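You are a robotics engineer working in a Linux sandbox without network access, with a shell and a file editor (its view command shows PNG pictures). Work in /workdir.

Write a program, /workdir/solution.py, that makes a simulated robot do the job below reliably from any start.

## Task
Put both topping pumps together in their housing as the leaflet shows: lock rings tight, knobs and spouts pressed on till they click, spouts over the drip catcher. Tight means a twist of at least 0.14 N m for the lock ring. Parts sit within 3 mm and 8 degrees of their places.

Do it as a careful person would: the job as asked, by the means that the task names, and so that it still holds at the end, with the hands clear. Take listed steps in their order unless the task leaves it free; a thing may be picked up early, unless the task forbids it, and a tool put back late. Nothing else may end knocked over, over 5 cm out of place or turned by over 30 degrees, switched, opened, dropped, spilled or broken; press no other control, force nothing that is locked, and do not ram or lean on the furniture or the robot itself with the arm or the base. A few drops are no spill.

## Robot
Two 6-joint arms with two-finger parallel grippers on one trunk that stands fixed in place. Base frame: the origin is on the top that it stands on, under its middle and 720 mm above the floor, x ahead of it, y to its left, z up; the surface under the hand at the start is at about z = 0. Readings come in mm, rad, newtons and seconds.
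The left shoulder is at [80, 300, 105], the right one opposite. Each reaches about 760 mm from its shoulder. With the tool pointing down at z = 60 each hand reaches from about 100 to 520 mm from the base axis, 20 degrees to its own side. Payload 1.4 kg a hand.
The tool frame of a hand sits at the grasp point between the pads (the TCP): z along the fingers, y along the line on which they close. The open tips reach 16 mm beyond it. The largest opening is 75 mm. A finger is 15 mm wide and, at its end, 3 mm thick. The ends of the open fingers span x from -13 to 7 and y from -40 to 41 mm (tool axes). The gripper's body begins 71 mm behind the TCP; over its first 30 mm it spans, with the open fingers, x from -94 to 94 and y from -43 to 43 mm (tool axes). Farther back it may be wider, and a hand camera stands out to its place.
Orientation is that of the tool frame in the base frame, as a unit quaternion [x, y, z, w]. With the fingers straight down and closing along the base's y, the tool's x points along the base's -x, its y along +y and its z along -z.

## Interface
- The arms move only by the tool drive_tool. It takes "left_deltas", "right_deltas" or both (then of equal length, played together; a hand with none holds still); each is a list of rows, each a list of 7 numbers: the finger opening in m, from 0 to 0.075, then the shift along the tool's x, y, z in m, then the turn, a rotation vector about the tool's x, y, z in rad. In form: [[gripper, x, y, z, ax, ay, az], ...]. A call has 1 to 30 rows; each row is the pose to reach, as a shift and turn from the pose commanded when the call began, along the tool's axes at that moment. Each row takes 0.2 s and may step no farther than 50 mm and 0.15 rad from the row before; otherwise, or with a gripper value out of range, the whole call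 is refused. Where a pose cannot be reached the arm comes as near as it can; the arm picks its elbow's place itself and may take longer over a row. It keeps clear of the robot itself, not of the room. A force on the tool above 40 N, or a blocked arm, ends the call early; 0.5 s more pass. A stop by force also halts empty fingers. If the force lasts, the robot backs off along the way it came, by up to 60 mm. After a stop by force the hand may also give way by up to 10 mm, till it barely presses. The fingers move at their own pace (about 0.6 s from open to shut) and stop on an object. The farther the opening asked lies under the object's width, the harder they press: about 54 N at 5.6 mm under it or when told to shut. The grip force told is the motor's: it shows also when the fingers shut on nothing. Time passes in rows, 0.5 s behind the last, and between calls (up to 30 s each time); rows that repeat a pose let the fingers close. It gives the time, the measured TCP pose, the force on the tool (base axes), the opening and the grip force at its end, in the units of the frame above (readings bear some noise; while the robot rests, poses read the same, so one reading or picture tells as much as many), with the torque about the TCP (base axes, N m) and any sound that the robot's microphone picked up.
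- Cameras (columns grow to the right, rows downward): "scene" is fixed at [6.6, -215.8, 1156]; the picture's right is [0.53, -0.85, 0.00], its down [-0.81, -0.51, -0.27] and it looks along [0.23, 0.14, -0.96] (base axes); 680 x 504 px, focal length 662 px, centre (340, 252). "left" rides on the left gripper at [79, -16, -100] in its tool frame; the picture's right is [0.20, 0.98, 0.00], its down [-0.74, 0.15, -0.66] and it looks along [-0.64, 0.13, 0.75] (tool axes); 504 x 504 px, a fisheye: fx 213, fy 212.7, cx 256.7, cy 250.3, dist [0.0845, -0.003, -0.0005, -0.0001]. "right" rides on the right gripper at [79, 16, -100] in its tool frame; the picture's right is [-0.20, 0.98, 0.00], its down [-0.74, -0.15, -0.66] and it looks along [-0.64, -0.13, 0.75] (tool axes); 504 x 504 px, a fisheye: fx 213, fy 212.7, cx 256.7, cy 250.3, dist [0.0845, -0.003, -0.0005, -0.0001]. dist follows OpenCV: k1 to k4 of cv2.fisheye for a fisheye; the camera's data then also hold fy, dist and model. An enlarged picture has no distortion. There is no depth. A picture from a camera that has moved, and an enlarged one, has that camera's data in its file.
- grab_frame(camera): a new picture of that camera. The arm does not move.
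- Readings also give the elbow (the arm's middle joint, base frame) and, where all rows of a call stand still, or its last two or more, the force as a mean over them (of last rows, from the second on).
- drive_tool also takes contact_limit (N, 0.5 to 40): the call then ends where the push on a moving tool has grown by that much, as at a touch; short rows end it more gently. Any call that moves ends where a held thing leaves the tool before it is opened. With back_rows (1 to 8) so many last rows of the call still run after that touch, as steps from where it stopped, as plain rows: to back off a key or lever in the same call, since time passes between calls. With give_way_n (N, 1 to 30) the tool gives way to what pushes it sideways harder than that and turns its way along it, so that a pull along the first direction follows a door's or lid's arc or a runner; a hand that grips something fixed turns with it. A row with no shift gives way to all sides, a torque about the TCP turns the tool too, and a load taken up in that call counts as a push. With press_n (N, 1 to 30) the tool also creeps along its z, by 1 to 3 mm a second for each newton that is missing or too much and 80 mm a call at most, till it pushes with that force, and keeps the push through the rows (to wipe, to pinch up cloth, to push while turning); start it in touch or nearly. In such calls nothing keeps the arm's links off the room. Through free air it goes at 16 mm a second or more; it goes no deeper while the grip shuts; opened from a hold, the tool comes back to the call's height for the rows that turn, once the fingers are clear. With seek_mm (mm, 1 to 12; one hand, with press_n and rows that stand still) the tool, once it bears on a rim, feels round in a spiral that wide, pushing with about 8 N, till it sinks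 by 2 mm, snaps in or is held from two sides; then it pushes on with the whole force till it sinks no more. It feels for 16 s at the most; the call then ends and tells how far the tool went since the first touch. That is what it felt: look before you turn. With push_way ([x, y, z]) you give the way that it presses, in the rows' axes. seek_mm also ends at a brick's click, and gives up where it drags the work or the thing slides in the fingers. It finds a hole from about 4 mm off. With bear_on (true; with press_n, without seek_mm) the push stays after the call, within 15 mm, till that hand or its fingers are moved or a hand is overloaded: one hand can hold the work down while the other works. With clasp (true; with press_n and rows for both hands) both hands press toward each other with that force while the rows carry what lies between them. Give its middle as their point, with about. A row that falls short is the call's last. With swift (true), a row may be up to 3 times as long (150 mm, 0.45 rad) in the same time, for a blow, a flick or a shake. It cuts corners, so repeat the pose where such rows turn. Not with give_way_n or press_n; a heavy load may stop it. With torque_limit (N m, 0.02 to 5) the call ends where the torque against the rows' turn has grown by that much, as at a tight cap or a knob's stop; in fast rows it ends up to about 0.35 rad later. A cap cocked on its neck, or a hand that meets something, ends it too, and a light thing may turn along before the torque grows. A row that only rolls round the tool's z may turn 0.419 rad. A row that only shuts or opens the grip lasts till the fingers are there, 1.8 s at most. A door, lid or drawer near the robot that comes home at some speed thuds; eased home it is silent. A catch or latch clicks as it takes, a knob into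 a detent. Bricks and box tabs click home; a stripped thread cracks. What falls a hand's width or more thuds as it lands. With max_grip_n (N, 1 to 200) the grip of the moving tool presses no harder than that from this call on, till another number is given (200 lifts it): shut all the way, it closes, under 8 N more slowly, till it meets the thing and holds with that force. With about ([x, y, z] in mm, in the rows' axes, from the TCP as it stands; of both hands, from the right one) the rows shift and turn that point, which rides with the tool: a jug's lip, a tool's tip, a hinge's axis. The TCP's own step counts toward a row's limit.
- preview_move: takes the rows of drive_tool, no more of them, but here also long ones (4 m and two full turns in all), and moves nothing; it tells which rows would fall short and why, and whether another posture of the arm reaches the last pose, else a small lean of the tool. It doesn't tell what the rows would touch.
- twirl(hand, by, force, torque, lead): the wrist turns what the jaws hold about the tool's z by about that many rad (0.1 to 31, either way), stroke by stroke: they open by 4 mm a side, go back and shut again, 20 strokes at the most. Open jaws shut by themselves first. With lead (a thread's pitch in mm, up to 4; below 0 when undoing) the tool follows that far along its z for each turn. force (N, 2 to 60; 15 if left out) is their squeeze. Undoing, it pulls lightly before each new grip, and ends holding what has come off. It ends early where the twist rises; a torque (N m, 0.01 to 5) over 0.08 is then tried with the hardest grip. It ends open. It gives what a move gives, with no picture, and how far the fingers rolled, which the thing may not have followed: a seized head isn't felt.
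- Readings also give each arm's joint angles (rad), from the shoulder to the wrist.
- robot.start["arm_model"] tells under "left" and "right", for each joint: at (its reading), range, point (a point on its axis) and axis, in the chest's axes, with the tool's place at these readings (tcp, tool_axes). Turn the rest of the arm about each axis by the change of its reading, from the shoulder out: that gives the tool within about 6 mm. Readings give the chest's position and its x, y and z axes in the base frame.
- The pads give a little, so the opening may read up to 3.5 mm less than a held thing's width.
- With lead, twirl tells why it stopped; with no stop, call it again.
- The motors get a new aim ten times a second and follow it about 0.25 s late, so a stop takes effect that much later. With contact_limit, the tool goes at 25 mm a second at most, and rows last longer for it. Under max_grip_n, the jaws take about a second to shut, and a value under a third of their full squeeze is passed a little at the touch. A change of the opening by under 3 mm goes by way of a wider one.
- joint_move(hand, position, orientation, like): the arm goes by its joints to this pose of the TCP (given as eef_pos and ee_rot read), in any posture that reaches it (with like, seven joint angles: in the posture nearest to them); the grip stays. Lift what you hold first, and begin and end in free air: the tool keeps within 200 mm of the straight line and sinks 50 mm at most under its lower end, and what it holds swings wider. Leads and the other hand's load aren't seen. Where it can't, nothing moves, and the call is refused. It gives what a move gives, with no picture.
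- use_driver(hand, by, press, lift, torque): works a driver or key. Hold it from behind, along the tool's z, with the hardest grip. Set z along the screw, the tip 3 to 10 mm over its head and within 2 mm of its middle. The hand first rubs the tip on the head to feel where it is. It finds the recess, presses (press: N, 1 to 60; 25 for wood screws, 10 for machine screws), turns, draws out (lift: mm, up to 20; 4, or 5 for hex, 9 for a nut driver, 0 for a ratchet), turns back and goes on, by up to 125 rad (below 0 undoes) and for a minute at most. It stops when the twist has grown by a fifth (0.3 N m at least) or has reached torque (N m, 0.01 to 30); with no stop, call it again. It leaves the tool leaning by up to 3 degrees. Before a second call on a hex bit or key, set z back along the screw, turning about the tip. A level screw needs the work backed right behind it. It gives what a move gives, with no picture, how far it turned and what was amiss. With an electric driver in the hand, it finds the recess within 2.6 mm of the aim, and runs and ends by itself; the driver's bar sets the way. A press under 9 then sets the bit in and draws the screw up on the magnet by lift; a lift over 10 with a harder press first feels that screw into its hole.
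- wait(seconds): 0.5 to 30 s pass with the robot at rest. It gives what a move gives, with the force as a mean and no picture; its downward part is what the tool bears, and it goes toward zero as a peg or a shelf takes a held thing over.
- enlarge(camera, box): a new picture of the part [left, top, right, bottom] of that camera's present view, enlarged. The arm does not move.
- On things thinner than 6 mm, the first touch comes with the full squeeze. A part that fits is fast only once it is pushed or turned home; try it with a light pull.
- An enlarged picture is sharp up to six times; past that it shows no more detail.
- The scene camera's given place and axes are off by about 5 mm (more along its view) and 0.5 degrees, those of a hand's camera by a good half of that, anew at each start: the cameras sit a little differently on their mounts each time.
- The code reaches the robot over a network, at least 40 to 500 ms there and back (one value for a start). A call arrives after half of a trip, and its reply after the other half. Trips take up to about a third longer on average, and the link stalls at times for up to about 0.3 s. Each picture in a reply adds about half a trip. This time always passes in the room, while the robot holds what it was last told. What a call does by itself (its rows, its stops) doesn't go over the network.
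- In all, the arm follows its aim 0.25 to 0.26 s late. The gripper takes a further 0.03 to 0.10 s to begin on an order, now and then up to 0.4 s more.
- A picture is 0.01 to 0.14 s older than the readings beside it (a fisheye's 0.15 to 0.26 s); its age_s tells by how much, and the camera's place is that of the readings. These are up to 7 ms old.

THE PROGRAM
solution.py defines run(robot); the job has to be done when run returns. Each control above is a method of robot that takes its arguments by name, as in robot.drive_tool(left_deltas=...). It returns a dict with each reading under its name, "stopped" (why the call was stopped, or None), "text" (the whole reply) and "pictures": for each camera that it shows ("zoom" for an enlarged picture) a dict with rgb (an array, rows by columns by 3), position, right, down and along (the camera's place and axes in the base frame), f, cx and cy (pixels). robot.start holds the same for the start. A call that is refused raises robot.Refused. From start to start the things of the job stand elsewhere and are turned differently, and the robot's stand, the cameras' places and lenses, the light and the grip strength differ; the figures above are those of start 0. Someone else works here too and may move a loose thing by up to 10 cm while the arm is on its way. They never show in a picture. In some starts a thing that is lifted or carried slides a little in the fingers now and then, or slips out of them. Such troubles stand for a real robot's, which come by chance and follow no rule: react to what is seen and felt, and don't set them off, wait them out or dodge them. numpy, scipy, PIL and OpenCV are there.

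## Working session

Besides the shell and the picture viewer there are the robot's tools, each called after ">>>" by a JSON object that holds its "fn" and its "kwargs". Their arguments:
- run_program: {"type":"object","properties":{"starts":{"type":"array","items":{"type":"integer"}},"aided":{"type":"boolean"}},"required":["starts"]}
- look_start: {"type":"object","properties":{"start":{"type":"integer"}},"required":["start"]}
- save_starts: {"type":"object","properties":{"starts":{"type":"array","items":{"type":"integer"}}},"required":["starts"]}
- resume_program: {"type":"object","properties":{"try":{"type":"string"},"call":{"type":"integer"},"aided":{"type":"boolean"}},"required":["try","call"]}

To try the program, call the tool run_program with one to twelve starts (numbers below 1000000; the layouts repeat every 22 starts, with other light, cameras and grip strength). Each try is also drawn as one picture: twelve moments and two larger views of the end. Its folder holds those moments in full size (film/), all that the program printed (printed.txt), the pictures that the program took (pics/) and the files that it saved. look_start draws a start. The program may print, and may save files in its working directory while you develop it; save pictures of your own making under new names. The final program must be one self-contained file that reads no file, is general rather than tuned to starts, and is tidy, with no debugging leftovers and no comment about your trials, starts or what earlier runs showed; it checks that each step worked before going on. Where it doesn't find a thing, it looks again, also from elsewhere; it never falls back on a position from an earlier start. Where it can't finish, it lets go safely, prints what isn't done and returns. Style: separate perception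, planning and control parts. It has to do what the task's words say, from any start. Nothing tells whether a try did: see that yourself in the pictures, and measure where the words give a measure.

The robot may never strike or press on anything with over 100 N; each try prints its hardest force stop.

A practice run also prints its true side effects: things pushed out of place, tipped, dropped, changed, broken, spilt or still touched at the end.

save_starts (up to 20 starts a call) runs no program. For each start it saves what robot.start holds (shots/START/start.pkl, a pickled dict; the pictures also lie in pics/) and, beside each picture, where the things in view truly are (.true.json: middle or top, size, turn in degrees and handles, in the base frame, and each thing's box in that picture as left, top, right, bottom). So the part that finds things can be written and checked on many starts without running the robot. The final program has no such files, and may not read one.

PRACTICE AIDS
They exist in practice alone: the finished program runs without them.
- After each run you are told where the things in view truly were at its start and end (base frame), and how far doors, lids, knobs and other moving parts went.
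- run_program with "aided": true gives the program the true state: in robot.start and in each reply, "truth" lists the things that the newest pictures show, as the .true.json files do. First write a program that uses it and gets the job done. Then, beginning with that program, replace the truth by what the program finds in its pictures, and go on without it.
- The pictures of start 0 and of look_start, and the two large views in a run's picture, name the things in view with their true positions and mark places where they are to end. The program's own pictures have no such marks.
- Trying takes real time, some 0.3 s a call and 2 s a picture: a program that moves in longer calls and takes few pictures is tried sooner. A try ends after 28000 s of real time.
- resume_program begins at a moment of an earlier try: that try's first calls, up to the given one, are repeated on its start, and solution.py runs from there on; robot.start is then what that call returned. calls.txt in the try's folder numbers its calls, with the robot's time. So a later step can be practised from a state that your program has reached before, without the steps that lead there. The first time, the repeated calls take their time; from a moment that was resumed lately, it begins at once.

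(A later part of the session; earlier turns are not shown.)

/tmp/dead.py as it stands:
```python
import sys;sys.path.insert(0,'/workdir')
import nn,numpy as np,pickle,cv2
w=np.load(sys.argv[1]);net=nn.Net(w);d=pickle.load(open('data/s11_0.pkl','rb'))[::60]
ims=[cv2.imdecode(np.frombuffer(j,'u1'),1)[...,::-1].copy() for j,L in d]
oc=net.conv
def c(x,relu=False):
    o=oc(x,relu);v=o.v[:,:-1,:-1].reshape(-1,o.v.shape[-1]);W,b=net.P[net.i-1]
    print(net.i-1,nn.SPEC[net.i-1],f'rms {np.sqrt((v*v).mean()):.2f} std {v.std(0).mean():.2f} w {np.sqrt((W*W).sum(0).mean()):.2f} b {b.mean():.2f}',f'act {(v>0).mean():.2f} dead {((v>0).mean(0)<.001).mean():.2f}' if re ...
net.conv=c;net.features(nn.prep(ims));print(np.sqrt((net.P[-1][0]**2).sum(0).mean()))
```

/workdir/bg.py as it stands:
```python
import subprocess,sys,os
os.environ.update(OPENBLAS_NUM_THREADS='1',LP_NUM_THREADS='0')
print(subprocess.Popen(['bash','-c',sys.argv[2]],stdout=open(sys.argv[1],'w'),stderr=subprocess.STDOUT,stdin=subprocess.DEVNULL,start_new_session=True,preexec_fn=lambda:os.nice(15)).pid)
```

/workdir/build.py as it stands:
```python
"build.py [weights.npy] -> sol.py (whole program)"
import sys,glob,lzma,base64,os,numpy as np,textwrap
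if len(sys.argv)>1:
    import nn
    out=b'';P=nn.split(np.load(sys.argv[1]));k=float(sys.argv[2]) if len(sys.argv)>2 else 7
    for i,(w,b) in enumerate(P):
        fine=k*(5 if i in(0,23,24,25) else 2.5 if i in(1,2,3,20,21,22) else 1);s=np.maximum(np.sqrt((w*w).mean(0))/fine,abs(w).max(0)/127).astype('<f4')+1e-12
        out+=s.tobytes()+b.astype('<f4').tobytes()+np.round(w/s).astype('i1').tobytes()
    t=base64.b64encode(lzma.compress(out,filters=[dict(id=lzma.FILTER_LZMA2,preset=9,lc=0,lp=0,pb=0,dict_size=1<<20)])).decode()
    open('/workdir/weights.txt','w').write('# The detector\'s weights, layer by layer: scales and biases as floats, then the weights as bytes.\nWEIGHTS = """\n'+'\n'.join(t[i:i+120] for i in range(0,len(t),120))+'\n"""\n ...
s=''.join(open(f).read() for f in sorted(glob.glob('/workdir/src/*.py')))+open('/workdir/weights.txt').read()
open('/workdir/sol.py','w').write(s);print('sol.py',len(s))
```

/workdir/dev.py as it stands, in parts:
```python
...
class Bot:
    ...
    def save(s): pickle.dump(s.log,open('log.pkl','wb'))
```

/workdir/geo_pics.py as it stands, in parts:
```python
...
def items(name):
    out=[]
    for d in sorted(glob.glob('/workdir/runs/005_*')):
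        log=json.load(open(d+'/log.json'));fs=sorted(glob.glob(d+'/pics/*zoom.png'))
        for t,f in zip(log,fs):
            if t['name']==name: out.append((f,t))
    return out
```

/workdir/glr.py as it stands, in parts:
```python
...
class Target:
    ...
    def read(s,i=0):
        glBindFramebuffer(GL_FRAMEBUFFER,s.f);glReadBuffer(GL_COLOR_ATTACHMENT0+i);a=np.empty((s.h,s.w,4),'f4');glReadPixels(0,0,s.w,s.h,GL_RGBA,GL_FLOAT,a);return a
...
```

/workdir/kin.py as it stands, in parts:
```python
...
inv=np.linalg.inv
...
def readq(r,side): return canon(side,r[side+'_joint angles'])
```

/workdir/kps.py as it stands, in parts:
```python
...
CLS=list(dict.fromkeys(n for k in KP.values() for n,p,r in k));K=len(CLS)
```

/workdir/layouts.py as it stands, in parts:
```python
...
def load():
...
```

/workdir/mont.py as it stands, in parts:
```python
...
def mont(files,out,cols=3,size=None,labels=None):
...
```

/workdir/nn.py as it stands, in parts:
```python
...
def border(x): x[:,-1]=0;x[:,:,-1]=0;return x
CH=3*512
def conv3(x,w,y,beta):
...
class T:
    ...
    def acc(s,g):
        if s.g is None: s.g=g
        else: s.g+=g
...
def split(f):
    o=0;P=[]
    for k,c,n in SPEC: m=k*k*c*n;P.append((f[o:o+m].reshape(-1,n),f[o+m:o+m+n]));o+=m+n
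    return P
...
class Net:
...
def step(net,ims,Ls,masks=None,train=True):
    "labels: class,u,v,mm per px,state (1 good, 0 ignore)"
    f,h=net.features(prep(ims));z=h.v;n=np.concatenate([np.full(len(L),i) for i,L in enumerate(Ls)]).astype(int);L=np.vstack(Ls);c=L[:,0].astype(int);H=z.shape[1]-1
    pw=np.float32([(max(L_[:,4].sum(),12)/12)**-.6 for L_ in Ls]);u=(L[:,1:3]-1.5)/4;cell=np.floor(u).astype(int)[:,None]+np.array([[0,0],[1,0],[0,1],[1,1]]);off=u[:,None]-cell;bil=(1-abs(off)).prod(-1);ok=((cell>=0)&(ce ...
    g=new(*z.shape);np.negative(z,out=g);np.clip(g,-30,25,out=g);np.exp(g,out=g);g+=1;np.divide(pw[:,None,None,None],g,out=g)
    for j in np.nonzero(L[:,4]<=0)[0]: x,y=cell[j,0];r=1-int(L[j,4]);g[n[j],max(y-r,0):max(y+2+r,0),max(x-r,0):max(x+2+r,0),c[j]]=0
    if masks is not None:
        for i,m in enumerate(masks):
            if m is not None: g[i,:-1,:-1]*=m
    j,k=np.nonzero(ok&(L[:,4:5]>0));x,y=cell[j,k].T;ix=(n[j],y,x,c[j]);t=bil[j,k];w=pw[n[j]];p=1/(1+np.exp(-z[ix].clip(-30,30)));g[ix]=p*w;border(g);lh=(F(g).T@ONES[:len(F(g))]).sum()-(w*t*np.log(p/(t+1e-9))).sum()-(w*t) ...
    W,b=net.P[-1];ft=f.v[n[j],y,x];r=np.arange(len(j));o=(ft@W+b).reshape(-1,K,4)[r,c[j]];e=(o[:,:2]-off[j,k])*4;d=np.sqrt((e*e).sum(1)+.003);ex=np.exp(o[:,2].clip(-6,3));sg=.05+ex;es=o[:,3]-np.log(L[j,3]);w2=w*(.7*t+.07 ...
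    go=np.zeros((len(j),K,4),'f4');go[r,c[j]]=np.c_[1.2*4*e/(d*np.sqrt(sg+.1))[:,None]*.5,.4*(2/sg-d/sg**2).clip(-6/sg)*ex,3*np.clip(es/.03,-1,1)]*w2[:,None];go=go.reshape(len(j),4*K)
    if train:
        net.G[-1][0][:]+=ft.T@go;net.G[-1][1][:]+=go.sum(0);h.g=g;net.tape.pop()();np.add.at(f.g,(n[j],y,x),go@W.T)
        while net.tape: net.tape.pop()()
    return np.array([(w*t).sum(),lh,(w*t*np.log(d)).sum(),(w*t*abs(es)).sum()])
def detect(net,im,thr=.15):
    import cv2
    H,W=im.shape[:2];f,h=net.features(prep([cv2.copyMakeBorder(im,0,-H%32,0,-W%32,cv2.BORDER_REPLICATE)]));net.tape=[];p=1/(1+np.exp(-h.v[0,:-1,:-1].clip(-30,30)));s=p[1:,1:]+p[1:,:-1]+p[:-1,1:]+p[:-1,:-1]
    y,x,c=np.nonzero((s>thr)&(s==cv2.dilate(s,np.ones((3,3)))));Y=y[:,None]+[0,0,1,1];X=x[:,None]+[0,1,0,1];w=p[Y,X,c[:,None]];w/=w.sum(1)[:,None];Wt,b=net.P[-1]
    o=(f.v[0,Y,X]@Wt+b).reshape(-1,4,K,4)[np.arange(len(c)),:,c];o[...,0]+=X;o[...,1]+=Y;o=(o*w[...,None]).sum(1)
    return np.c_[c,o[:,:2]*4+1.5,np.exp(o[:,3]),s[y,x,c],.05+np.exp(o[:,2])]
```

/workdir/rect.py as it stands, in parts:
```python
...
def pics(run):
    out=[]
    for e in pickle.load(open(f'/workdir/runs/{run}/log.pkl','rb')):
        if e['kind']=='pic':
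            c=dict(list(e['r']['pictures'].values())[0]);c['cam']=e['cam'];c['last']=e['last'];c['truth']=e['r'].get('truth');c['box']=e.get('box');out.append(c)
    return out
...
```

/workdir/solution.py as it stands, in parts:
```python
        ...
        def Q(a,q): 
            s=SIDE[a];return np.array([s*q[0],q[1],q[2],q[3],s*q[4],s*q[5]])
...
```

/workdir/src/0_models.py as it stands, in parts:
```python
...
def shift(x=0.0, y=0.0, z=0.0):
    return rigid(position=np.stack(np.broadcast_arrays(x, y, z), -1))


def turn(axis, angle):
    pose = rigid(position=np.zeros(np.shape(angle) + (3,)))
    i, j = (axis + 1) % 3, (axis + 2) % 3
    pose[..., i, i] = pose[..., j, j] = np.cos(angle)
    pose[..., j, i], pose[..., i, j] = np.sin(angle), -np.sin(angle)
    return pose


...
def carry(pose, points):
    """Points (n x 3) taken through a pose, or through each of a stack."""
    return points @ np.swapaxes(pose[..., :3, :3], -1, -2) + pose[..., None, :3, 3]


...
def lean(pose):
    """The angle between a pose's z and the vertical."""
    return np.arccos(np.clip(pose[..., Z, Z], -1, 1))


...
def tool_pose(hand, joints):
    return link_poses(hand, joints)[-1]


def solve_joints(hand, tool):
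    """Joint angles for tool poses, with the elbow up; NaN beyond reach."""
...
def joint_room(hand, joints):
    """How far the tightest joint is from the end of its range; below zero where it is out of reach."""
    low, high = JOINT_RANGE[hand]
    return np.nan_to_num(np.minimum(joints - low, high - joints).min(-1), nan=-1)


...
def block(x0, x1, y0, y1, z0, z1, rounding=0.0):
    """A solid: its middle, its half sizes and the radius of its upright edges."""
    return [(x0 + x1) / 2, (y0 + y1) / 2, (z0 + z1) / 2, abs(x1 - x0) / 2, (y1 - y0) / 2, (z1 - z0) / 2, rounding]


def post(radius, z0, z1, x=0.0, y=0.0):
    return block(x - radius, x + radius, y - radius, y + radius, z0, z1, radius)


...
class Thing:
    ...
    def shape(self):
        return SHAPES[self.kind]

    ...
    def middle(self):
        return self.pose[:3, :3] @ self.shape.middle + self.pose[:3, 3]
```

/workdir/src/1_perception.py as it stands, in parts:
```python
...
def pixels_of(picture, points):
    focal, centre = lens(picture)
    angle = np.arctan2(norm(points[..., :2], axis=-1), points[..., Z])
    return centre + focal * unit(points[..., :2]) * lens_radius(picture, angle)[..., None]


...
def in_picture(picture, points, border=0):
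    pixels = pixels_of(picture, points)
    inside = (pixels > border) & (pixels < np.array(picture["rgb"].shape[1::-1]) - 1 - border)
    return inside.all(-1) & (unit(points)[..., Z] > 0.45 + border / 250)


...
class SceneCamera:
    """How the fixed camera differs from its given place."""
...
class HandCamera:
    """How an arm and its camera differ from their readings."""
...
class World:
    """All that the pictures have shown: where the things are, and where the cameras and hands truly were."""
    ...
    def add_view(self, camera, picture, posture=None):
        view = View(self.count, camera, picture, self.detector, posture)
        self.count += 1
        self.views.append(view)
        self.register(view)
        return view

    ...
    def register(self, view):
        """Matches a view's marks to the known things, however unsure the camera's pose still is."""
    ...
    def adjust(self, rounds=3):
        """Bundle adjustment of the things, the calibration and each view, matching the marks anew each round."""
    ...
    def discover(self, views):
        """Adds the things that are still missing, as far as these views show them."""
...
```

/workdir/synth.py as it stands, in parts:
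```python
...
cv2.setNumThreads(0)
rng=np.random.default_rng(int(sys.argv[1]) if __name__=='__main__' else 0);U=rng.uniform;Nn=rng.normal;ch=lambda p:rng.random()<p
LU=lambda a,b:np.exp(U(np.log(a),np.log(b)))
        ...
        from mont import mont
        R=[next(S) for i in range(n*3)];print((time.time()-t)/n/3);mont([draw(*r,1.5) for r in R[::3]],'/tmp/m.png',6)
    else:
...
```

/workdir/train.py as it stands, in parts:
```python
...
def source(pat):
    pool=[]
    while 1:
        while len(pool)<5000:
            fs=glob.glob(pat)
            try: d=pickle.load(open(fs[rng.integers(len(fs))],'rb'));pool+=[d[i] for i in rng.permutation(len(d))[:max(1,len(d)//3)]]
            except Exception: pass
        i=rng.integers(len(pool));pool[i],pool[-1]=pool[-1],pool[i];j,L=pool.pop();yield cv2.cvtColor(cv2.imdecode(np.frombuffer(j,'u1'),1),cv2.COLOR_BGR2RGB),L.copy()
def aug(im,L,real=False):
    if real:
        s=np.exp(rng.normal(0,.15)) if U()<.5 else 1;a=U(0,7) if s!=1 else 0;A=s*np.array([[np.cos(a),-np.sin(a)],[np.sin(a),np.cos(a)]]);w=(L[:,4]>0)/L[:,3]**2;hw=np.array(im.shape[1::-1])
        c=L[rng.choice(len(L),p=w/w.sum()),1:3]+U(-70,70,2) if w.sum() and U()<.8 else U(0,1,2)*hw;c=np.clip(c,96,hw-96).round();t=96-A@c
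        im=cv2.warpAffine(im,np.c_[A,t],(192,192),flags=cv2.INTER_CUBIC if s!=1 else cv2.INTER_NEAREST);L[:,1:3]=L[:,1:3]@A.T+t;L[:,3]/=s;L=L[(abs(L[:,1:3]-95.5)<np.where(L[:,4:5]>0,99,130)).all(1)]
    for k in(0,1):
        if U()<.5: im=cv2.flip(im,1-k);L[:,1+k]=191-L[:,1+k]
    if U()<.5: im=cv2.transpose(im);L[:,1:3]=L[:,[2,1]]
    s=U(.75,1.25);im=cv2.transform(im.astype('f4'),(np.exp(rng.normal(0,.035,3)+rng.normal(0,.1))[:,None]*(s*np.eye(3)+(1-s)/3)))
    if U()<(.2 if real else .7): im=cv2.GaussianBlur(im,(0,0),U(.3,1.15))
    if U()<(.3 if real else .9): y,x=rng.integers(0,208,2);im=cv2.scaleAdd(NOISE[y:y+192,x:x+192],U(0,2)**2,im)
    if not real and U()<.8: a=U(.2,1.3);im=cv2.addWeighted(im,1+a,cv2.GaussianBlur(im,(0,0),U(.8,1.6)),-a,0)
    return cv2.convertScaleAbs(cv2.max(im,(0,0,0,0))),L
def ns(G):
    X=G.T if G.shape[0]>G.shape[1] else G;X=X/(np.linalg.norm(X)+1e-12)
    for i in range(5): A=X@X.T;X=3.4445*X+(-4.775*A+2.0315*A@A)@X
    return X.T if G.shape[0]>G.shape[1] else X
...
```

```bash
cd /workdir && cat > evalnet.py <<'E'
import sys,nn,numpy as np,pickle,cv2
from kps import CLS
net=nn.Net(np.load(sys.argv[1]));d=pickle.load(open('data/val.pkl','rb'))[::2];R=[];fp=0
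for j,L in d:
    D=nn.detect(net,cv2.imdecode(np.frombuffer(j,'u1'),1)[...,::-1].copy(),.3)
    for l in L[(L[:,4]>0)&(L[:,3]<1.6)&(abs(L[:,1:3]-96)<88).all(1)]:
        m=D[D[:,0]==l[0]];e=np.linalg.norm(m[:,1:3]-l[1:3],axis=1);R.append((l[0],e.min() if len(e) else 99))
    for m in D: l=L[L[:,0]==m[0]];fp+=not(np.linalg.norm(l[:,1:3]-m[1:3],axis=1)<6).any()
R=np.array(R);ok=R[:,1]<5;print('recall',ok.mean().round(3),'median',np.median(R[ok,1]).round(3),'fp/pic',fp/len(d))
if len(sys.argv)>2: print('; '.join(f"{c} {ok[R[:,0]==i].mean():.2f} {np.median(R[ok&(R[:,0]==i),1]):.2f}" for i,c in enumerate(CLS)))
E
mv data/s11_3.pkl data/val.pkl; export OPENBLAS_NUM_THREADS=1; python3 evalnet.py /tmp/w2.npy v 2>/dev/null; tail -1 data/log11
```

```text
recall 0.347 median 1.113 fp/pic 1.354
ball 0.73 0.74; spring end 0.50 1.88; rod tip 0.34 1.13; piston 0.61 0.69; ring top 0.67 1.08; ring foot 0.39 1.93; brown cap 0.36 2.14; knob foot 0.24 2.26; red cap 0.41 1.85; stub 0.47 0.96; collar 0.35 1.69; first bend 0.35 1.47; second bend 0.17 1.72; nozzle 0.31 1.16; neck 0.28 1.35; socket 0.39 0.68; barrel foot 0.14 2.18; lid front 0.17 0.98; lid back 0.19 0.83; jar rim 0.33 1.09; jar foot 0.22 1.33; catcher corner 0.15 1.16; outer corner 0.12 0.38; inner corner 0.37 1.27; tray corner 0.20 0.84; brown label 0.04 2.11; red label 0.15 1.38; board corner 0.72 0.73; cup 0.44 1.61; ball seat 0.50 0.74; spring peg 0.55 1.12; plunger seat 0.54 1.07; spout seat 0.50 0.39; spout rest 0.31 0.98; step 1 0.00 nan; step 4 0.00 nan; step 7 0.50 3.62; step 10 0.18 1.62; plan view 0.40 0.70; fingertip 0.18 1.88
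69 1492.1901783943176
```

```bash
cd /workdir && python3 - <<'E'
s=open('train.py').read()
a=s.index("def ns(G)")
s=s[:a]+'''E=lambda k,d:float(os.environ.get(k,d))
class Soap:
    def __init__(s,w): s.m=np.zeros_like(w);s.v=np.zeros_like(w);s.C=[np.zeros((n,n),'f4') for n in w.shape];s.Q=None;s.t=0;s.next=5;s.n=0
    def __call__(s,g):
        s.t+=1
        for C,h in zip(s.C,(g,g.T)): C*=.993;C+=h@h.T
        if s.t>=s.next:
            s.next=s.t+min(60,s.t//2+2);Q=[np.linalg.eigh(C+1e-12*np.eye(len(C),dtype='f4'))[1] for C in s.C]
            if s.Q: s.v=((Q[0].T@s.Q[0])**2)@s.v@((s.Q[1].T@Q[1])**2)
            s.Q=Q
        s.m*=B1;s.m+=(1-B1)*g
        if not s.Q: return 0*g
        A,B=s.Q;r=A.T@g@B;s.v*=.985;s.v+=.015*r*r;s.n+=1
        return A@((A.T@s.m@B)/(np.sqrt(s.v/(1-.985**s.n))+1e-7))@B.T
B1=E('B1',.9);nn.WO,nn.WS=E('WO',1),E('WS',1);WD=E('WD',.02);NB=int(E('NB',3))
S=source('data/s*.pkl');R=source('data/r*.pkl');loc=Wt.copy();net=nn.Net(loc);t0=tl=time.time();it=0;acc=0;upd=np.zeros(nn.NP,'f4');UP=nn.split(upd);gn=None;opt=[Soap(np.vstack(p)) for p in UP];shared=Soap(np.zeros((97,4),'f4'))
while (x:=(time.time()-t0)/secs)<1:
    loc[:]=Wt;net.gf[:]=0;nb=NB+int(NB*x)
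    for b in range(nb): net.track=max(1/(it+1),.03)*(b==0);B=[aug(*next(R),True) if U()<REAL else aug(*next(S)) for i in range(2)];acc=acc+nn.step(net,*zip(*B))
    net.mu[-1]=net.mu[-2];MU=[np.tile(m,sp[0]**2).astype('f4') for m,sp in zip(net.mu,nn.SPEC)]
    for (w,b),m in zip(net.G,MU): w-=m[:,None]*b
    g=net.gf;g/=nb;n=np.linalg.norm(g);it+=1
    if not np.isfinite(n): continue
    gn=n if gn is None else .95*gn+.05*min(n,2*gn);g*=min(1,1.5*gn/n);lr=np.float32(lr0*min(1,it/60)*min(1,(1-x)/.85+.005))
    for i,((w,b),m) in enumerate(zip(UP,MU)):
        G=np.vstack(net.G[i]);u=opt[i](G)
        if i==len(UP)-1: u=.5*u+.5*np.tile(shared(G.reshape(97,-1,4).sum(1)),nn.K)
        u*=(256/len(w))**.5;w[:]=u[:-1]+WD*net.P[i][0];b[:]=u[-1]-m@w-net.lev[i]*np.maximum(0,1-net.rate[i]/.06)*4
    Wt-=lr*upd
    if me==0 and time.time()-tl>min(secs/10.3,300):
        tl=time.time();print(f'{tl-t0:.0f}s it {it} heat {acc[1]/acc[0]:.3f} err {np.exp(acc[2]/acc[0]):.3f} scale {acc[3]/acc[0]:.3f} gn {gn:.1f} w {np.linalg.norm(Wt):.0f}',flush=True);acc=0;np.save(out,Wt)
if me==0: np.save(out,Wt)
'''
open('train.py','w').write(s)
s=open('nn.py').read()
s=s.replace("np.c_[1.2*4*e/","np.c_[WO*1.2*4*e/").replace("*.5,.4*(2/sg","*.5,WS*.4*(2/sg").replace(",3*np.clip(es",",WS*3*np.clip(es").replace("CH=3*512","CH=3*512;WO=WS=1")
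open('nn.py','w').write(s)
E
export OPENBLAS_NUM_THREADS=1
t(){ n=$1; lr=$2; shift 2; echo "$n $lr $* $(env $* python3 train.py /tmp/$n.npy 150 $lr 1 | tail -1) $(python3 evalnet.py /tmp/$n.npy)"; }
t a 0.003 A=1 & t b 0.003 WO=.3 WS=.2; wait; t c 0.008 WO=.3 WS=.2 & t d 0.003 WO=1 WS=.2; wait;  t e 0.0015 WO=.3 WS=.2 & t f 0.003 WO=.3 WS=.2 NB=2 B1=.95; wait
```

```text
a 0.003 A=1 147s it 831 heat 4.180 err 1.474 scale 0.256 gn 152.9 w 68 recall 0.144 median 1.177 fp/pic 0.722
b 0.003 WO=.3 WS=.2 147s it 813 heat 4.312 err 1.591 scale 0.286 gn 126.6 w 69 recall 0.133 median 1.332 fp/pic 0.56
d 0.003 WO=1 WS=.2 147s it 819 heat 4.227 err 1.500 scale 0.281 gn 138.3 w 67 recall 0.148 median 1.178 fp/pic 0.73
c 0.008 WO=.3 WS=.2 147s it 804 heat 4.751 err 1.749 scale 0.334 gn 86.8 w 285 recall 0.065 median 1.252 fp/pic 0.482
f 0.003 WO=.3 WS=.2 NB=2 B1=.95 146s it 1194 heat 4.245 err 1.568 scale 0.294 gn 154.4 w 72 recall 0.143 median 1.403 fp/pic 0.724
e 0.0015 WO=.3 WS=.2 147s it 784 heat 4.562 err 1.588 scale 0.271 gn 137.0 w 66 recall 0.095 median 1.332 fp/pic 0.542
```

```bash
cd /workdir && python3 - <<'E'
s=open('nn.py').read()
s=s.replace("[0,1],[1,1]]);off=u[:,None]-cell;bil=(1-abs(off)).prod(-1);","[0,1],[1,1]]);cell=np.concatenate([cell,np.round(u[:,None]+RNG.normal(size=(len(u),8,2))*np.clip(1.6/L[:,3],.9,2.5)[:,None,None]).astype(int)],1);off=u[:,None]-cell;bil=(1-abs(off)).prod(-1);bil[:,4:]=0;")
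s=s.replace("g[ix]=p*w;border(g)","g[tuple(a[k<4] for a in ix)]=(p*w)[k<4];border(g)").replace("w2=w*(.7*t+.075)*(.35+np.minimum(p/(t+.02),1))","w2=w*np.where(k<4,(.7*t+.075)*(.35+np.minimum(p/(t+.02),1)),WX)").replace("WO=WS=1","WO=WS=1;WX=0;RNG=np.random.default_rng()")
open('nn.py','w').write(s)
s=open('train.py').read()
s=s.replace("WD=E(","nn.WX=E('WX',0);WD=E(").replace("def aug(im,L,real=False):\n","AUG=float(os.environ.get('AUG',1))\ndef aug(im,L,real=False):\n").replace("    s=U(.75,1.25);","    if U()>AUG: return im,L\n    s=U(.75,1.25);")
open('train.py','w').write(s)
s=open('evalnet.py').read()
s=s.replace("R=np.array(R);","a=sum(nn.step(net,[cv2.imdecode(np.frombuffer(j,'u1'),1)[...,::-1].copy()],[L],train=False) for j,L in d);print((a[1]/a[0]).round(3),np.exp(a[2]/a[0]).round(3),(a[3]/a[0]).round(3),end=' ')\nR=np.array(R);")
open('evalnet.py','w').write(s)
E
export OPENBLAS_NUM_THREADS=1
python3 evalnet.py /tmp/a.npy; python3 evalnet.py /tmp/w.npy; python3 evalnet.py /tmp/w2.npy
t(){ n=$1; lr=$2; shift 2; echo "$n $lr $* $(env $* python3 train.py /tmp/$n.npy 150 $lr 1 | tail -1) | $(python3 evalnet.py /tmp/$n.npy)"; }
t a 0.003 WX=.1 & t b 0.003 WX=.1 WO=3; wait; t c 0.003 WX=.1 NB=1 B1=.95 & t d 0.003 WO=3 NB=2 B1=.95; wait;  t e 0.003 WX=.1 AUG=0 NB=2 B1=.95 & t f 0.003 WX=.3 NB=2 B1=.95; wait
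```

```text
4.13 1.458 0.255 recall 0.144 median 1.177 fp/pic 0.722
3.88 1.431 0.239 recall 0.185 median 1.203 fp/pic 0.826
3.197 1.272 0.193 recall 0.347 median 1.113 fp/pic 1.354
a 0.003 WX=.1 146s it 844 heat 4.299 err 1.691 scale 0.231 gn 224.8 w 68 | 4.259 1.679 0.234 recall 0.125 median 1.321 fp/pic 0.544
b 0.003 WX=.1 WO=3 146s it 844 heat 4.400 err 1.655 scale 0.237 gn 325.5 w 68 | 4.303 1.611 0.237 recall 0.112 median 1.066 fp/pic 0.486
d 0.003 WO=3 NB=2 B1=.95 146s it 1275 heat 4.288 err 1.436 scale 0.264 gn 269.4 w 68 | 4.184 1.4 0.266 recall 0.129 median 1.08 fp/pic 0.564
c 0.003 WX=.1 NB=1 B1=.95 146s it 2321 heat 4.466 err 1.690 scale 0.262 gn 365.3 w 75 | 4.33 1.659 0.25 recall 0.113 median 1.231 fp/pic 0.586
e 0.003 WX=.1 AUG=0 NB=2 B1=.95 147s it 1336 heat 4.117 err 1.663 scale 0.228 gn 267.4 w 72 | 4.162 1.657 0.224 recall 0.145 median 1.278 fp/pic 0.654
f 0.003 WX=.3 NB=2 B1=.95 146s it 1273 heat 4.450 err 1.825 scale 0.227 gn 426.2 w 72 | 4.446 1.789 0.23 recall 0.098 median 1.295 fp/pic 0.456
```

```bash
cd /workdir && sed -i 's/size=(len(u),8,2)/size=(len(u),0,2)/' nn.py && python3 bg.py train1.log 'WO=1.3 WS=.6 NB=5 B1=.9 python3 train.py w1.npy 2400 0.002 2 /tmp/w2.npy'; python3 build.py /tmp/w2.npy; cat > t_cal.py <<'E'
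import sys,time,pickle;from sol import *
from rect import pics
import kin
def truth(run):
    import layouts;return layouts.load()[int(run.split('start')[1])%22]
def report(w,run):
    T=truth(run)
    for t in w.things:
        c=[u for u in T if t.kind.split()[-1] in u['name']];n=sum(len(v.matches[t][0]) for v in w.views if t in v.matches)
        if c: u=min(c,key=lambda u:norm(u['centre']-t.middle));print(f"{t.kind}[{n}] {np.round(t.middle-u['centre'],1)} {np.degrees(lean(t.pose)):.0f}/{u['tilt']}",end='; ')
        else: print(f"{t.kind}[{n}] {t.middle.round()}",end='; ')
    print()
def draw(w,v,s=1.5):
    im=cv2.resize(v.picture['rgb'],None,fx=s,fy=s,interpolation=cv2.INTER_CUBIC);P=lambda p:tuple(np.round(((p+.5)*s-.5)*16).astype(int).tolist())
    m=set(j for i,js in v.matches.values() for j in js)
    for j,(d,p) in enumerate(zip(v.seen,pixels_of(v.picture,v.seen['ray']))):
        cv2.circle(im,P(p),24,(0,255,0) if j in m else(255,0,0),-1,cv2.LINE_AA,4)
        if j not in m and d['trust']>.4: cv2.putText(im,str(d['mark']),tuple((p*s).astype(int).tolist()),0,.35,(255,0,0))
    for t in w.things:
        X=carry(inv(v.pose)@t.pose,t.shape.marks)
        for p in pixels_of(v.picture,X[in_picture(v.picture,X)]): cv2.circle(im,P(p),64,(255,0,255),1,cv2.LINE_AA,4)
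    return im
if __name__=='__main__':
    run=sys.argv[1];P=pics(run);w=World();t0=time.time();vs=[]
    for p in P:
        if p['cam']=='scene' and (p['box'] or len(vs)<8): vs.append(w.add_view('scene',p))
    print(time.time()-t0);w.discover(vs);w.adjust();print(time.time()-t0);report(w,run)
    for p in P:
        if p['cam']!='scene' and not p['box']: w.add_view(p['cam'],p,kin.readq(p['last'],p['cam']))
    for k in range(2):
        w.adjust(6);w.discover(w.views)
        for v in w.views:
            if v.camera!='scene': w.register(v)
    w.adjust(6);print(time.time()-t0);report(w,run);print(w.cameras['scene'].values*SceneCamera.SPREAD)
    H=[v for v in w.views if v.camera!='scene']
    for v in sorted(H,key=lambda v:v.camera): print(v.camera,sum(len(i) for i,j in v.matches.values()),len(v.seen),np.round(v.own*HandCamera.SPREAD*[1,1,1,1e3,1e3,1e3]),v.posture.round(1))
    from mont import mont
    mont([draw(w,v,1.3) for v in H[2:8]],'/tmp/m.png',3)
E
OPENBLAS_NUM_THREADS=1 python3 t_cal.py 006_start0
```

```text
2866
sol.py 431382
3.977323055267334
9.186541318893433
housing[19] [-15.3  -9.3   0. ] 0/0; left board[58] [328. 216.  22.]; right board[43] [ 323. -281.   22.]; leaflet[9] [587. -41. 138.]; jar[1] [-37.2 -38.2   1.5] 9/0; body[36] [-17.1  -7.2   0. ] 1/0; body[40] [-13.5 -11.2   0.1] 0/0; ball[5] [-17.9  -8.1   0. ] 0/0; ball[9] [-14.1 -11.2   0. ] 0/141; spring[3] [-14.9  -8.6   0. ] 0/0; plunger[16] [-14.4 -11.7  -0. ] 0/0; plunger[12] [-16.3  -7.5  -0. ] 0/0; ring[6] [-19.9  -9.7  -0.2] 0/0; ring[3] [-14.1 -17.1  -5.2] 180/12; brown knob[4] [-20.8 -10.2  -0.5] 0/0; spout[17] [ 252.1 -317.    -0.4] 96/78; spout[16] [-21.3  -8.5  -0.5] 96/78; catcher[7] [-25.4 -25.8  50.1] 35/0; 
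15.448033809661865
housing[30] [-3.  -0.4  0. ] 0/0; left board[118] [340. 225.  22.]; right board[75] [ 335. -272.   22.]; leaflet[22] [600. -32. 138.]; jar[3] [ -9.  -17.7  -7.9] 0/0; body[58] [-5.3  2.1 -0.1] 1/0; body[47] [-1.3 -2.1  0.1] 0/0; ball[15] [-6.5  1.1  0.1] 0/0; ball[9] [-1.4 -1.8  0. ] 0/141; spring[10] [-2.8  0.6 -0. ] 0/0; plunger[25] [-2.3 -2.8  0. ] 0/0; plunger[25] [-4.7  1.1  0.7] 0/0; ring[8] [-7.9 -0.9 -0.2] 0/0; ring[12] [-2.5 -8.2 -5.1] 180/12; brown knob[16] [-7.   1.3 -0.6] 0/0; spout[20] [ 264.6 -307.7   -0.4] 96/78; spout[33] [-8.1 -0.4 -0.3] 96/78; catcher[7] [-12.9 -16.6  50.5] 35/0; jar[20] [ 3.8 -5.5 -7.9] 0/0; red knob[15] [-2.381e+02 -2.390e+02 -2.000e-01] 0/0; 
[-2.38650475e+00 -1.20506446e+01 -1.42949793e+01  2.98131591e-03
  6.48130486e-03 -3.13481050e-03]
left 12 18 [ 4.  5.  6. 46. 44. 18.] [-0.2 -0.2  1.7  1.1 -0.  -0.8]
left 0 1 [0. 0. 0. 0. 0. 0.] [ 0.5  0.2  1.2  1.3 -0.2  0.2]
left 13 25 [ -0.  -1.   9.  31. -47. -57.] [ 0.3 -0.4  1.6  1.2 -0.1  1.5]
left 34 54 [ 3.  3.  1. 45. 45. -4.] [-0.4 -0.4  1.7  1.4  0.3 -0.4]
left 14 22 [10.  2.  3. 51. 10. 27.] [-0.5 -0.4  1.7  1.3 -0.4 -0.5]
left 13 26 [ -0.   5.  -4.  53.   3. -32.] [-0.   0.2  1.2  1.5  0.1  0.6]
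left 22 39 [  5.  -0.   0.  42. -35. -22.] [-0.4  0.1  1.2  1.4 -0.4  0.9]
left 18 33 [ -2.   2.   3.  48. -13. -64.] [ 0.3 -0.5  1.6  1.4  0.3  1.1]
left 0 5 [0. 0. 0. 0. 0. 0.] [ 0.2 -0.2  1.7  0.9 -0.2  0.4]
left 15 38 [  5.   0.  -0.  64. -10.  -2.] [-0.5 -0.2  1.7  1.2 -0.3  0.3]
left 10 20 [  5.   5.  -1.  50. -29.  -7.] [-0.   0.3  1.1  1.4 -0.4  0.6]
left 0 4 [0. 0. 0. 0. 0. 0.] [0.7 0.2 1.  1.5 0.3 0.6]
left 17 34 [ 2.  6. 10.  5. 55. 32.] [-0.7 -0.5  1.7  1.4 -0.  -1.5]
left 0 2 [0. 0. 0. 0. 0. 0.] [ 0.5 -0.3  1.5  1.3 -0.1 -0.3]
right 0 3 [0. 0. 0. 0. 0. 0.] [-0.4 -0.4  1.7  1.4  0.4 -0.1]
right 11 22 [  6.  -4.  -9. -70.  30.  13.] [ 0.8 -0.2  1.7  1.2  0.3  0.4]
right 11 18 [ -3. -17. -21. -48. -44. -44.] [-0.4 -0.1  1.3  1.4 -0.2 -1.5]
right 4 5 [-24.  -8.   5. -56.  26. -15.] [-0.4  0.3  1.   1.4  0.  -0.6]
right 0 3 [0. 0. 0. 0. 0. 0.] [-0.5 -0.   1.2  1.2 -0.1  0.6]
right 6 15 [ -2.   6.  -2. -56.  30. -14.] [ 0.3 -0.   1.2  1.2 -0.2  0. ]
right 1 2 [ 20. -10.  -9.  22.  15.  32.] [-0.1 -0.1  1.5  1.   0.2  0.1]
right 9 16 [ -7.  -8. -12. -60. -39.  -9.] [-0.1 -0.2  1.5  1.4  0.3 -0.7]
right 4 10 [-13.  13.  19. -21.  40.  12.] [-0.6 -0.3  1.6  1.2 -0.3  1. ]
right 10 22 [  2.   4.  -9.  -9. -41. -60.] [ 0.  -0.4  1.8  1.4 -0.  -1.4]
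right 4 8 [ -8.   9.  -2. -37.  34. -24.] [-0.2  0.   1.5  1.2 -0.3  0.3]
right 12 18 [ -0.   4. -10. -26.  51.  13.] [ 0.2 -0.1  1.7  0.8 -0.   1.1]
right 8 14 [-15.   2.  -5. -65.  44. -20.] [-0.3 -0.2  1.6  1.4 -0.3  0.2]
right 0 3 [0. 0. 0. 0. 0. 0.] [-0.5 -0.   1.2  1.4  0.2 -0.3]
```

```bash
cd /workdir && cat > src/2_planning.py <<'E'
# ======================================================================================================
# PLANNING
# ======================================================================================================

# The arm as balls (x, y, z, radius). Those far from the fingertips are swollen, as their place is less sure.
FINGER = np.array([(x, y, z, r) for z, y, r, xs in [
    (14, 1.5, 2.5, (-4.5, 4.5)), (6, 2, 3, (-12, -4, 4.5)), (-3, 2.7, 4, (-19, -8, 4)), (-13, 4, 6, (-27, -12, 3)),
    (-25, 6, 8.5, (-36, -17, 1)), (-38, 9, 12, (-49, -25, -1)), (-54, 12, 16, (-60, -32, -4)), (-58, 12, 16, (-85,))]
    for x in xs])
PALM = np.array([(x, y, -78, 19) for x in (-82, -56, -31, -6) for y in (-31, 0, 31)] + [(-82, 0, -98, 23)]
                + [(-44, 0, z, 36) for z in (-110, -140, -170)])
CAMERA = np.array([(86, 17, -108, 26), (55, 13, -113, 18), (28, 10, -116, 18), (2, 7, -119, 18)])
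LIMBS = {3: np.array([(-45, 0, 74, 39), (-80, 0, 74, 41), (-45, 0, 30, 42), (0, 0, 0, 46)]),
         2: np.array([(-60, 0, z, 42) for z in (200, 160, 120, 80)] + [(-55, 0, 25, 58), (0, 0, 0, 60)]),
         1: np.array([(0, 0, z, 44) for z in (205, 160, 115, 70)])}
LIMB_BALLS = sum(len(balls) for balls in LIMBS.values())
STAND = np.array([post(53, 0, 35), post(48, 35, 105), post(28, 105, 250, x=-12), post(36, 250, 700, x=-35)]
                 + [solid for y in (-300, 300) for solid in (post(50, 0, 70, 60, y), post(58, 60, 145, 68, y),
                                                             block(25, 95, y - 100, y + 100, 0, 2.5))])
POINTING_DOWN = turn(Y, PI)


def moved_balls(pose, balls):
    centres = carry(pose, balls[..., :3])
    return np.concatenate([centres, np.broadcast_to(balls[..., 3:], centres.shape[:-1] + (1,))], -1)


def finger_balls(opening):
    finger = FINGER + np.multiply.outer(opening, [[0, 0.5, 0, 0]])
    return np.concatenate([finger, finger * [1, -1, 1, 1]], -2)


@cache
def outline_balls(kind):
    """Small balls on a thing's outline, to keep it clear while it is carried."""
    rims = SHAPES[kind].hull.reshape(-1, 2, 16, 3)[:, :, ::2]
    rims = np.concatenate([rims + (np.roll(rims, 1, 2) - rims) * t for t in np.arange(6) / 6], 2)
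    points = np.concatenate([rims[:, 0] + (rims[:, 1] - rims[:, 0]) * t for t in (0, 1, 0.5, 0.25, 0.75)]).reshape(-1, 3)
    kept = points[:1]
    for point in points:
        if norm(kept - point, axis=1).min() > 5 + SHAPES[kind].radius / 4:
            kept = np.vstack([kept, point])
    return np.c_[kept, np.full(len(kept), 2.0)]


def solid_distance(points, solids):
    """The distance from each point to the nearest of these solids; below zero inside."""
    solids = solids.astype("f4")[..., None]
    x, y, z = (abs(points[:, i].astype("f4") - solids[:, i]) - solids[:, 3 + i] for i in (X, Y, Z))

    def corner(a, b):
        return np.sqrt(np.maximum(a, 0) ** 2 + np.maximum(b, 0) ** 2) + np.minimum(np.maximum(a, b), 0)

    return corner(corner(x + solids[:, 6], y + solids[:, 6]) - solids[:, 6], z).min(0)


class Space:
    """The room that one arm has: among the things, the robot's stand and the other arm."""
    FAR = 40.0

    def __init__(self, world, hand, other_joints, without=()):
        self.hand, self.model = hand, world.cameras[hand]
        self.bodies = [(np.eye(4), STAND[i:j]) for i, j in ((0, 4), (4, 7), (7, 10))]
        self.bodies += [(inv(thing.pose), thing.shape.solids) for thing in world.things
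                        if not thing.hand and thing not in without]
        if other_joints is not None:
            balls = Space(world, OTHER[hand], None).balls(other_joints, 75.0)
            self.bodies.append((np.eye(4), np.array([post(r + 5, z - r - 5, z + r + 5, x, y) for x, y, z, r in balls
                                                     if not 2.5 < r < 16])))

    def balls(self, joints, opening, load=None):
        links = self.model.links(joints)
        groups = [finger_balls(opening), CAMERA * [1, MIRROR[self.hand], 1, 1], PALM]
        if load is not None:
            groups.insert(0, moved_balls(load.in_hand, outline_balls(load.kind)))
        return np.concatenate([moved_balls(links[-1], balls) for balls in groups]
                              + [moved_balls(links[i], balls) for i, balls in LIMBS.items()], -2)

    def gaps(self, balls):
        """For each ball the gap to the nearest obstacle but the table, up to FAR."""
        flat = balls.reshape(-1, 4)
        gap = np.full(len(flat), self.FAR)
        for to_body, solids in self.bodies:
            low, high = (solids[:, :3] - solids[:, 3:6]).min(0), (solids[:, :3] + solids[:, 3:6]).max(0)
            points = to_body[:3, :3] @ flat[:, :3].T + to_body[:3, 3:]
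            near = np.flatnonzero(np.maximum(low[:, None] - points, points - high[:, None]).max(0) < flat[:, 3] + gap)
            gap[near] = np.minimum(gap[near], solid_distance(points.T[near], solids) - flat[near, 3])
        return gap.reshape(balls.shape[:-1])

    def clearance(self, joints, opening, load=None):
        """For each row of joint angles the least gap to anything, the arm's own links included."""
        balls = self.balls(joints, opening, load)
        gap = np.minimum(self.gaps(balls[:, :-2]), balls[:, :-2, Z] - balls[:, :-2, 3]).min(1)
        hand, limbs = balls[:, :-LIMB_BALLS], balls[:, -8:]
        apart = np.sqrt(abs((hand[..., None, :3] ** 2).sum(-1) + (limbs[:, None, :, :3] ** 2).sum(-1)
                            - 2 * hand[..., :3] @ np.swapaxes(limbs[..., :3], 1, 2)))
        return np.minimum(gap, (apart - hand[..., 3:] - limbs[:, None, :, 3]).min((1, 2)) + 5)

    def rate(self, stages):
        """The cost of each candidate, inf where it fails. A stage is (tool poses, openings, the gap needed)."""
        cost = np.zeros(len(stages[0][0]))
        solutions = []
        for tools, _, _ in stages:
            alive = np.flatnonzero(np.isfinite(cost))
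            joints = np.zeros((len(cost), 6))
            joints[alive] = self.model.solve(tools[alive])
            room = np.minimum(joint_room(self.hand, joints[alive]), np.nan_to_num(joints[alive, 2] - 0.45) / 2)
            room = np.minimum(room, np.nan_to_num(1.3 - abs(joints[alive, 4])) / 2)
            cost[alive] = np.maximum(cost[alive], np.where(room > 0.04, 2 * np.exp(-room.clip(0) / 0.08), np.inf))
            solutions.append(joints)
        spare = np.full(len(cost), self.FAR)
        for joints, (_, openings, needed) in zip(solutions, stages):
            alive = np.flatnonzero(np.isfinite(cost) & (spare > 0))
            if len(alive):
                openings = np.broadcast_to(openings, cost.shape)[alive]
                spare[alive] = np.minimum(spare[alive], self.clearance(joints[alive], openings) - needed)
        return np.where(spare > 0, cost + 1.5 * np.exp(-spare.clip(0) / 3), np.inf)

    def path(self, start, goal, opening, load, random):
        """Joint angles to pass, from start to goal, or None. Edges are checked only when a best way uses them."""
        ends = self.clearance(np.array([start, goal]), opening, load)

        def clear(i, j):
            reach = self.balls(np.linspace(nodes[i], nodes[j], 5), opening, load)
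            length = norm(np.diff(reach, axis=0), axis=-1).sum(0).max()
            t = np.linspace(0, 1, int(length / 14) + 3)
            needed = np.full(len(t), 15.0)
            for node, way in ((i, t), (j, 1 - t)):
                if node < 2:
                    needed = np.minimum(needed, min(ends[node] - 1, 0.7 * ends[node]) + 0.04 * length * way)
            return (self.clearance(nodes[i] + np.outer(t, nodes[j] - nodes[i]), opening, load) > needed).all()

        nodes = np.array([start, goal])
        if clear(0, 1):
            return nodes
        for count, spread in ((60, 0.25), (150, 0.5), (300, 0.9)):
            t = random.uniform(-0.3, 1.3, (count, 1)).clip(0, 1)
            vias = start + t * (goal - start) + random.normal(0, spread, (count, 6)) * random.random((count, 1))
            vias[:, 1] -= random.uniform(0, 2 * spread, count)
            vias = vias.clip(*(JOINT_RANGE[self.hand] + [[0.05], [-0.05]]))
            vias = vias[(self.clearance(vias, opening, load) > 18) & (vias[:, 2] > 0.5) & (abs(vias[:, 4]) < 1.2)
                        & (abs(solve_joints(self.hand, tool_pose(self.hand, vias)) - vias).max(1) < 1e-3)]
            nodes = np.vstack([start, goal, vias])
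            apart = norm((nodes[:, None] - nodes) * [1.3, 1.3, 1.1, 1, 1, 1], axis=-1) + 0.15
            parents, queue, checks = {}, [(0.0, 0.0, 0, 0)], 0
            while queue and checks < 2 * count and 1 not in parents:
                _, so_far, node, parent = heapq.heappop(queue)
                if node in parents:
                    continue
                checks += 1
                if node == 0 or clear(parent, node):
                    parents[node] = parent
                    for after in set(range(len(nodes))) - set(parents):
                        way = so_far + apart[node, after]
                        heapq.heappush(queue, (way + 1.5 * apart[after, 1] - 9 * (after == 1), way, after, node))
            if 1 in parents:
                order = [1]
                while order[0]:
                    order.insert(0, parents[order[0]])
                return nodes[order]
        return None

    def viewpoints(self, point, distances, random, count=1500):
        """Joint angles from which the hand's camera sees a point past the fingers, and the camera's places."""
        ways = (turn(Z, random.uniform(-PI, PI, count)) @ turn(Y, PI - np.arccos(random.uniform(0.3, 1, count)))
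                @ turn(Z, random.uniform(-PI, PI, count)))
        cameras = (shift(*point) @ ways @ shift(z=-random.uniform(*distances, count))
                   @ turn(Y, random.uniform(-0.4, 0.4, count)) @ turn(X, -random.uniform(0.35, 0.65, count)))
        joints = self.model.solve(cameras @ inv(self.model.mount))
        good = (joint_room(self.hand, joints) > 0.05) & (joints[:, 2] > 0.55) & (abs(joints[:, 4]) < 1.15)
        good[good] = self.clearance(joints[good], 75.0) > 25
        return joints[good], cameras[good, :3, 3]


@dataclass
class Handling:
    """How a kind of part is gripped and put in."""
    grips: list     # each: a pose in the part (closing along y, coming down its z), width, tilts in degrees, cost
    depth: float    # how far above its place the way in begins
    squeeze: float  # N


def round_about(point, count):
    return shift(*point) @ turn(Z, np.arange(count) * 2 * PI / count)


TILTS, STEEP_TILTS = (-45, -30, -15, 0, 15, 30, 45), (-105, -90, -75, -60, -52, 38, 52, 60, 75, 90, 105)
TILTS += (-38,)
KNOB = Handling([(shift(z=19), 36, TILTS + STEEP_TILTS, 0), (shift(z=18), 36, (-150, -135, -120, 120, 135, 150, 180), 0)],
                depth=18, squeeze=45)
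HANDLING = {
    "jar": Handling([(shift(0, y, 88), 58, TILTS, abs(y) / 40) for y in (-30, 0, 30)]
                    + [(shift(28, y, 90), 2.5, TILTS, 1.5 + abs(y) / 40) for y in (-25, 0, 25)]
                    + [(shift(-28, y, 90), 2.5, TILTS, 1.5 + abs(y) / 40) for y in (-25, 0, 25)], depth=82, squeeze=35),
    "body": Handling([(pose, 33.5, TILTS + (-60, 60), 0) for pose in round_about((0, 0, 104), 16)]
                     + [(pose, 62, TILTS + (-60, 60), 1) for y in (-45, -14, 20) for pose in round_about((0, y, 89), 2)],
                     depth=98, squeeze=50),
    "ball": Handling([(shift(z=11.5), 16, (0,), 0)], depth=12, squeeze=15),
    "spring": Handling([(shift(z=z), 23.5, TILTS + STEEP_TILTS, (58 - z) / 30) for z in (58, 45)], depth=52, squeeze=15),
    "plunger": Handling([(shift(z=z), 10, TILTS + STEEP_TILTS, (70 - z) / 30) for z in (70, 55)], depth=32, squeeze=30),
    "ring": Handling([(shift(z=z), 46, TILTS + STEEP_TILTS, z - 11.5) for z in (11.5, 13)]
                     + [(shift(z=6), 46, (-150, -135, 135, 150, 180), 0)], depth=75, squeeze=30),
    "brown knob": KNOB,
    "red knob": KNOB,
    "spout": Handling([(pose, width, TILTS + STEEP_TILTS, 0) for z, width in ((19, 17), (38, 12))
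                       for pose in round_about((0, 0, z), 12)]
                      + [(pose, 12, TILTS, 0) for pose in round_about((0, -12, 47), 2)]
                      + [(shift(0, -25, 48.3) @ turn(Y, side * roll) @ shift(z=4) @ pose, 12, (-20, 0, 20), 1)
                         for side in (-1, 1) for roll in (1.3, PI / 2) for pose in round_about((0, 0, 0), 2)],
                      depth=18, squeeze=50),
    "catcher": Handling([(shift(x, 0, 14) @ turn(Z, PI / 2), 52, TILTS, abs(x) / 40) for x in (-60, -30, 0, 30, 60)],
                        depth=16, squeeze=35),
}


E
sleep 420; cat train1.log
```

```text
233s it 1037 heat 3.406 err 1.450 scale 0.241 gn 153.2 w 77
466s it 2083 heat 3.308 err 1.406 scale 0.234 gn 153.5 w 82
```

```bash
cd /workdir && sleep 240; export OPENBLAS_NUM_THREADS=1; cat train1.log; python3 /tmp/dead.py w1.npy; python3 evalnet.py w1.npy v 2>/dev/null; top -bn1 | head -12
```

```text
233s it 1037 heat 3.406 err 1.450 scale 0.241 gn 153.2 w 77
466s it 2083 heat 3.308 err 1.406 scale 0.234 gn 153.5 w 82
699s it 3004 heat 3.116 err 1.342 scale 0.219 gn 153.1 w 86
0 (3, 12, 16) rms 0.60 std 0.51 w 2.17 b 0.03 act 0.49 dead 0.00
1 (3, 64, 32) rms 1.00 std 0.61 w 2.00 b 0.91 act 0.70 dead 0.00
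2 (3, 32, 48) rms 0.98 std 0.63 w 1.59 b 0.97 act 0.47 dead 0.00
3 (1, 192, 64) rms 0.69 std 0.37 w 1.34 b 1.00 act 0.32 dead 0.00
4 (3, 64, 32) rms 0.45 std 0.33 w 1.80 b 0.46 act 0.29 dead 0.00
5 (3, 32, 64) rms 1.03 std 0.44 w 1.24 b 0.18 
6 (1, 256, 64) rms 0.15 std 0.09 w 1.22 b 2.27 act 0.06 dead 0.00
7 (3, 64, 48) rms 0.11 std 0.08 w 2.03 b -0.05 act 0.21 dead 0.00
8 (3, 48, 64) rms 0.70 std 0.14 w 1.55 b 0.12 
9 (1, 256, 48) rms 0.11 std 0.04 w 1.41 b 1.93 act 0.07 dead 0.00
10 (3, 48, 32) rms 0.17 std 0.05 w 1.93 b 0.07 act 0.33 dead 0.00
11 (3, 32, 48) rms 0.34 std 0.09 w 1.62 b 0.19 
12 (1, 48, 256) rms 0.60 std 0.12 w 1.20 b -0.12 
13 (3, 64, 48) rms 0.06 std 0.05 w 1.80 b 1.04 act 0.05 dead 0.00
14 (3, 48, 64) rms 0.51 std 0.10 w 1.78 b 0.17 
15 (1, 64, 256) rms 1.04 std 0.27 w 0.97 b 0.07 
16 (3, 64, 32) rms 0.27 std 0.25 w 1.66 b 1.45 act 0.07 dead 0.00
17 (3, 32, 64) rms 0.61 std 0.40 w 1.48 b -0.08 
18 (3, 64, 32) rms 0.40 std 0.33 w 1.77 b 1.66 act 0.08 dead 0.00
19 (3, 32, 64) rms 0.99 std 0.48 w 1.34 b -0.26 
20 (1, 64, 192) rms 1.22 std 0.66 w 0.66 b -0.26 
21 (3, 48, 32) rms 1.59 std 0.78 w 1.60 b 1.42 act 0.30 dead 0.00
22 (3, 32, 48) rms 1.95 std 1.23 w 1.28 b -0.07 
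23 (1, 48, 96) rms 3.06 std 0.89 w 0.80 b -0.47 act 0.58 dead 0.00
24 (1, 96, 40) rms 14.45 std 2.80 w 1.82 b -3.65 
0.2589251
3.064 1.307 0.211 recall 0.374 median 1.212 fp/pic 1.446
ball 0.79 0.96; spring end 0.58 1.63; rod tip 0.38 1.10; piston 0.53 1.12; ring top 0.57 1.16; ring foot 0.41 1.83; brown cap 0.41 2.51; knob foot 0.41 2.34; red cap 0.55 2.17; stub 0.38 0.91; collar 0.34 1.40; first bend 0.35 1.46; second bend 0.32 2.49; nozzle 0.38 1.39; neck 0.32 1.59; socket 0.48 0.96; barrel foot 0.14 2.84; lid front 0.18 0.83; lid back 0.26 0.95; jar rim 0.27 1.06; jar foot 0.24 1.33; catcher corner 0.09 0.74; outer corner 0.26 0.67; inner corner 0.43 1.27; tray corner 0.10 1.64; brown label 0.04 0.79; red label 0.25 2.99; board corner 0.73 0.74; cup 0.33 1.26; ball seat 0.62 0.83; spring peg 0.68 1.62; plunger seat 0.57 1.59; spout seat 0.48 0.89; spout rest 0.14 3.30; step 1 0.00 nan; step 4 0.00 nan; step 7 0.00 nan; step 10 0.36 1.18; plan view 0.20 1.23; fingertip 0.17 2.14
top - 14:35:15 up  1:42,  0 users,  load average: 2.23, 2.07, 1.97
Tasks: 80 total, 3 running, 77 sleep, 0 d-sleep, 0 stopped, 0 zombie
%Cpu(s):  0.0 us,  0.0 sy,100.0 ni,  0.0 id,  0.0 wa,  0.0 hi,  0.0 si,  0.0 st 
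MiB Mem :   3984.8 total,   2360.4 free,    758.8 used,   1101.1 buff/cache     
MiB Swap:      0.0 total,      0.0 free,      0.0 used.   3226.0 avail Mem 

  PID USER      PR  NI    VIRT    RES    SHR S  %CPU  %MEM     TIME+ COMMAND
 2866 agent     35  15  442012 236188  41868 R  94.2   5.8  14:09.39 python3.13
 2869 agent     35  15  442188 217240  22792 R  94.2   5.3  14:07.51 python3.13
    1 root      10 -10   65236  13040  10052 S   0.0   0.3   0:21.72 process_a+
    2 root      20   0       0      0      0 S   0.0   0.0   0:00.00 kthreadd
    3 root      20   0       0      0      0 S   0.0   0.0   0:00.00 pool_work+
```

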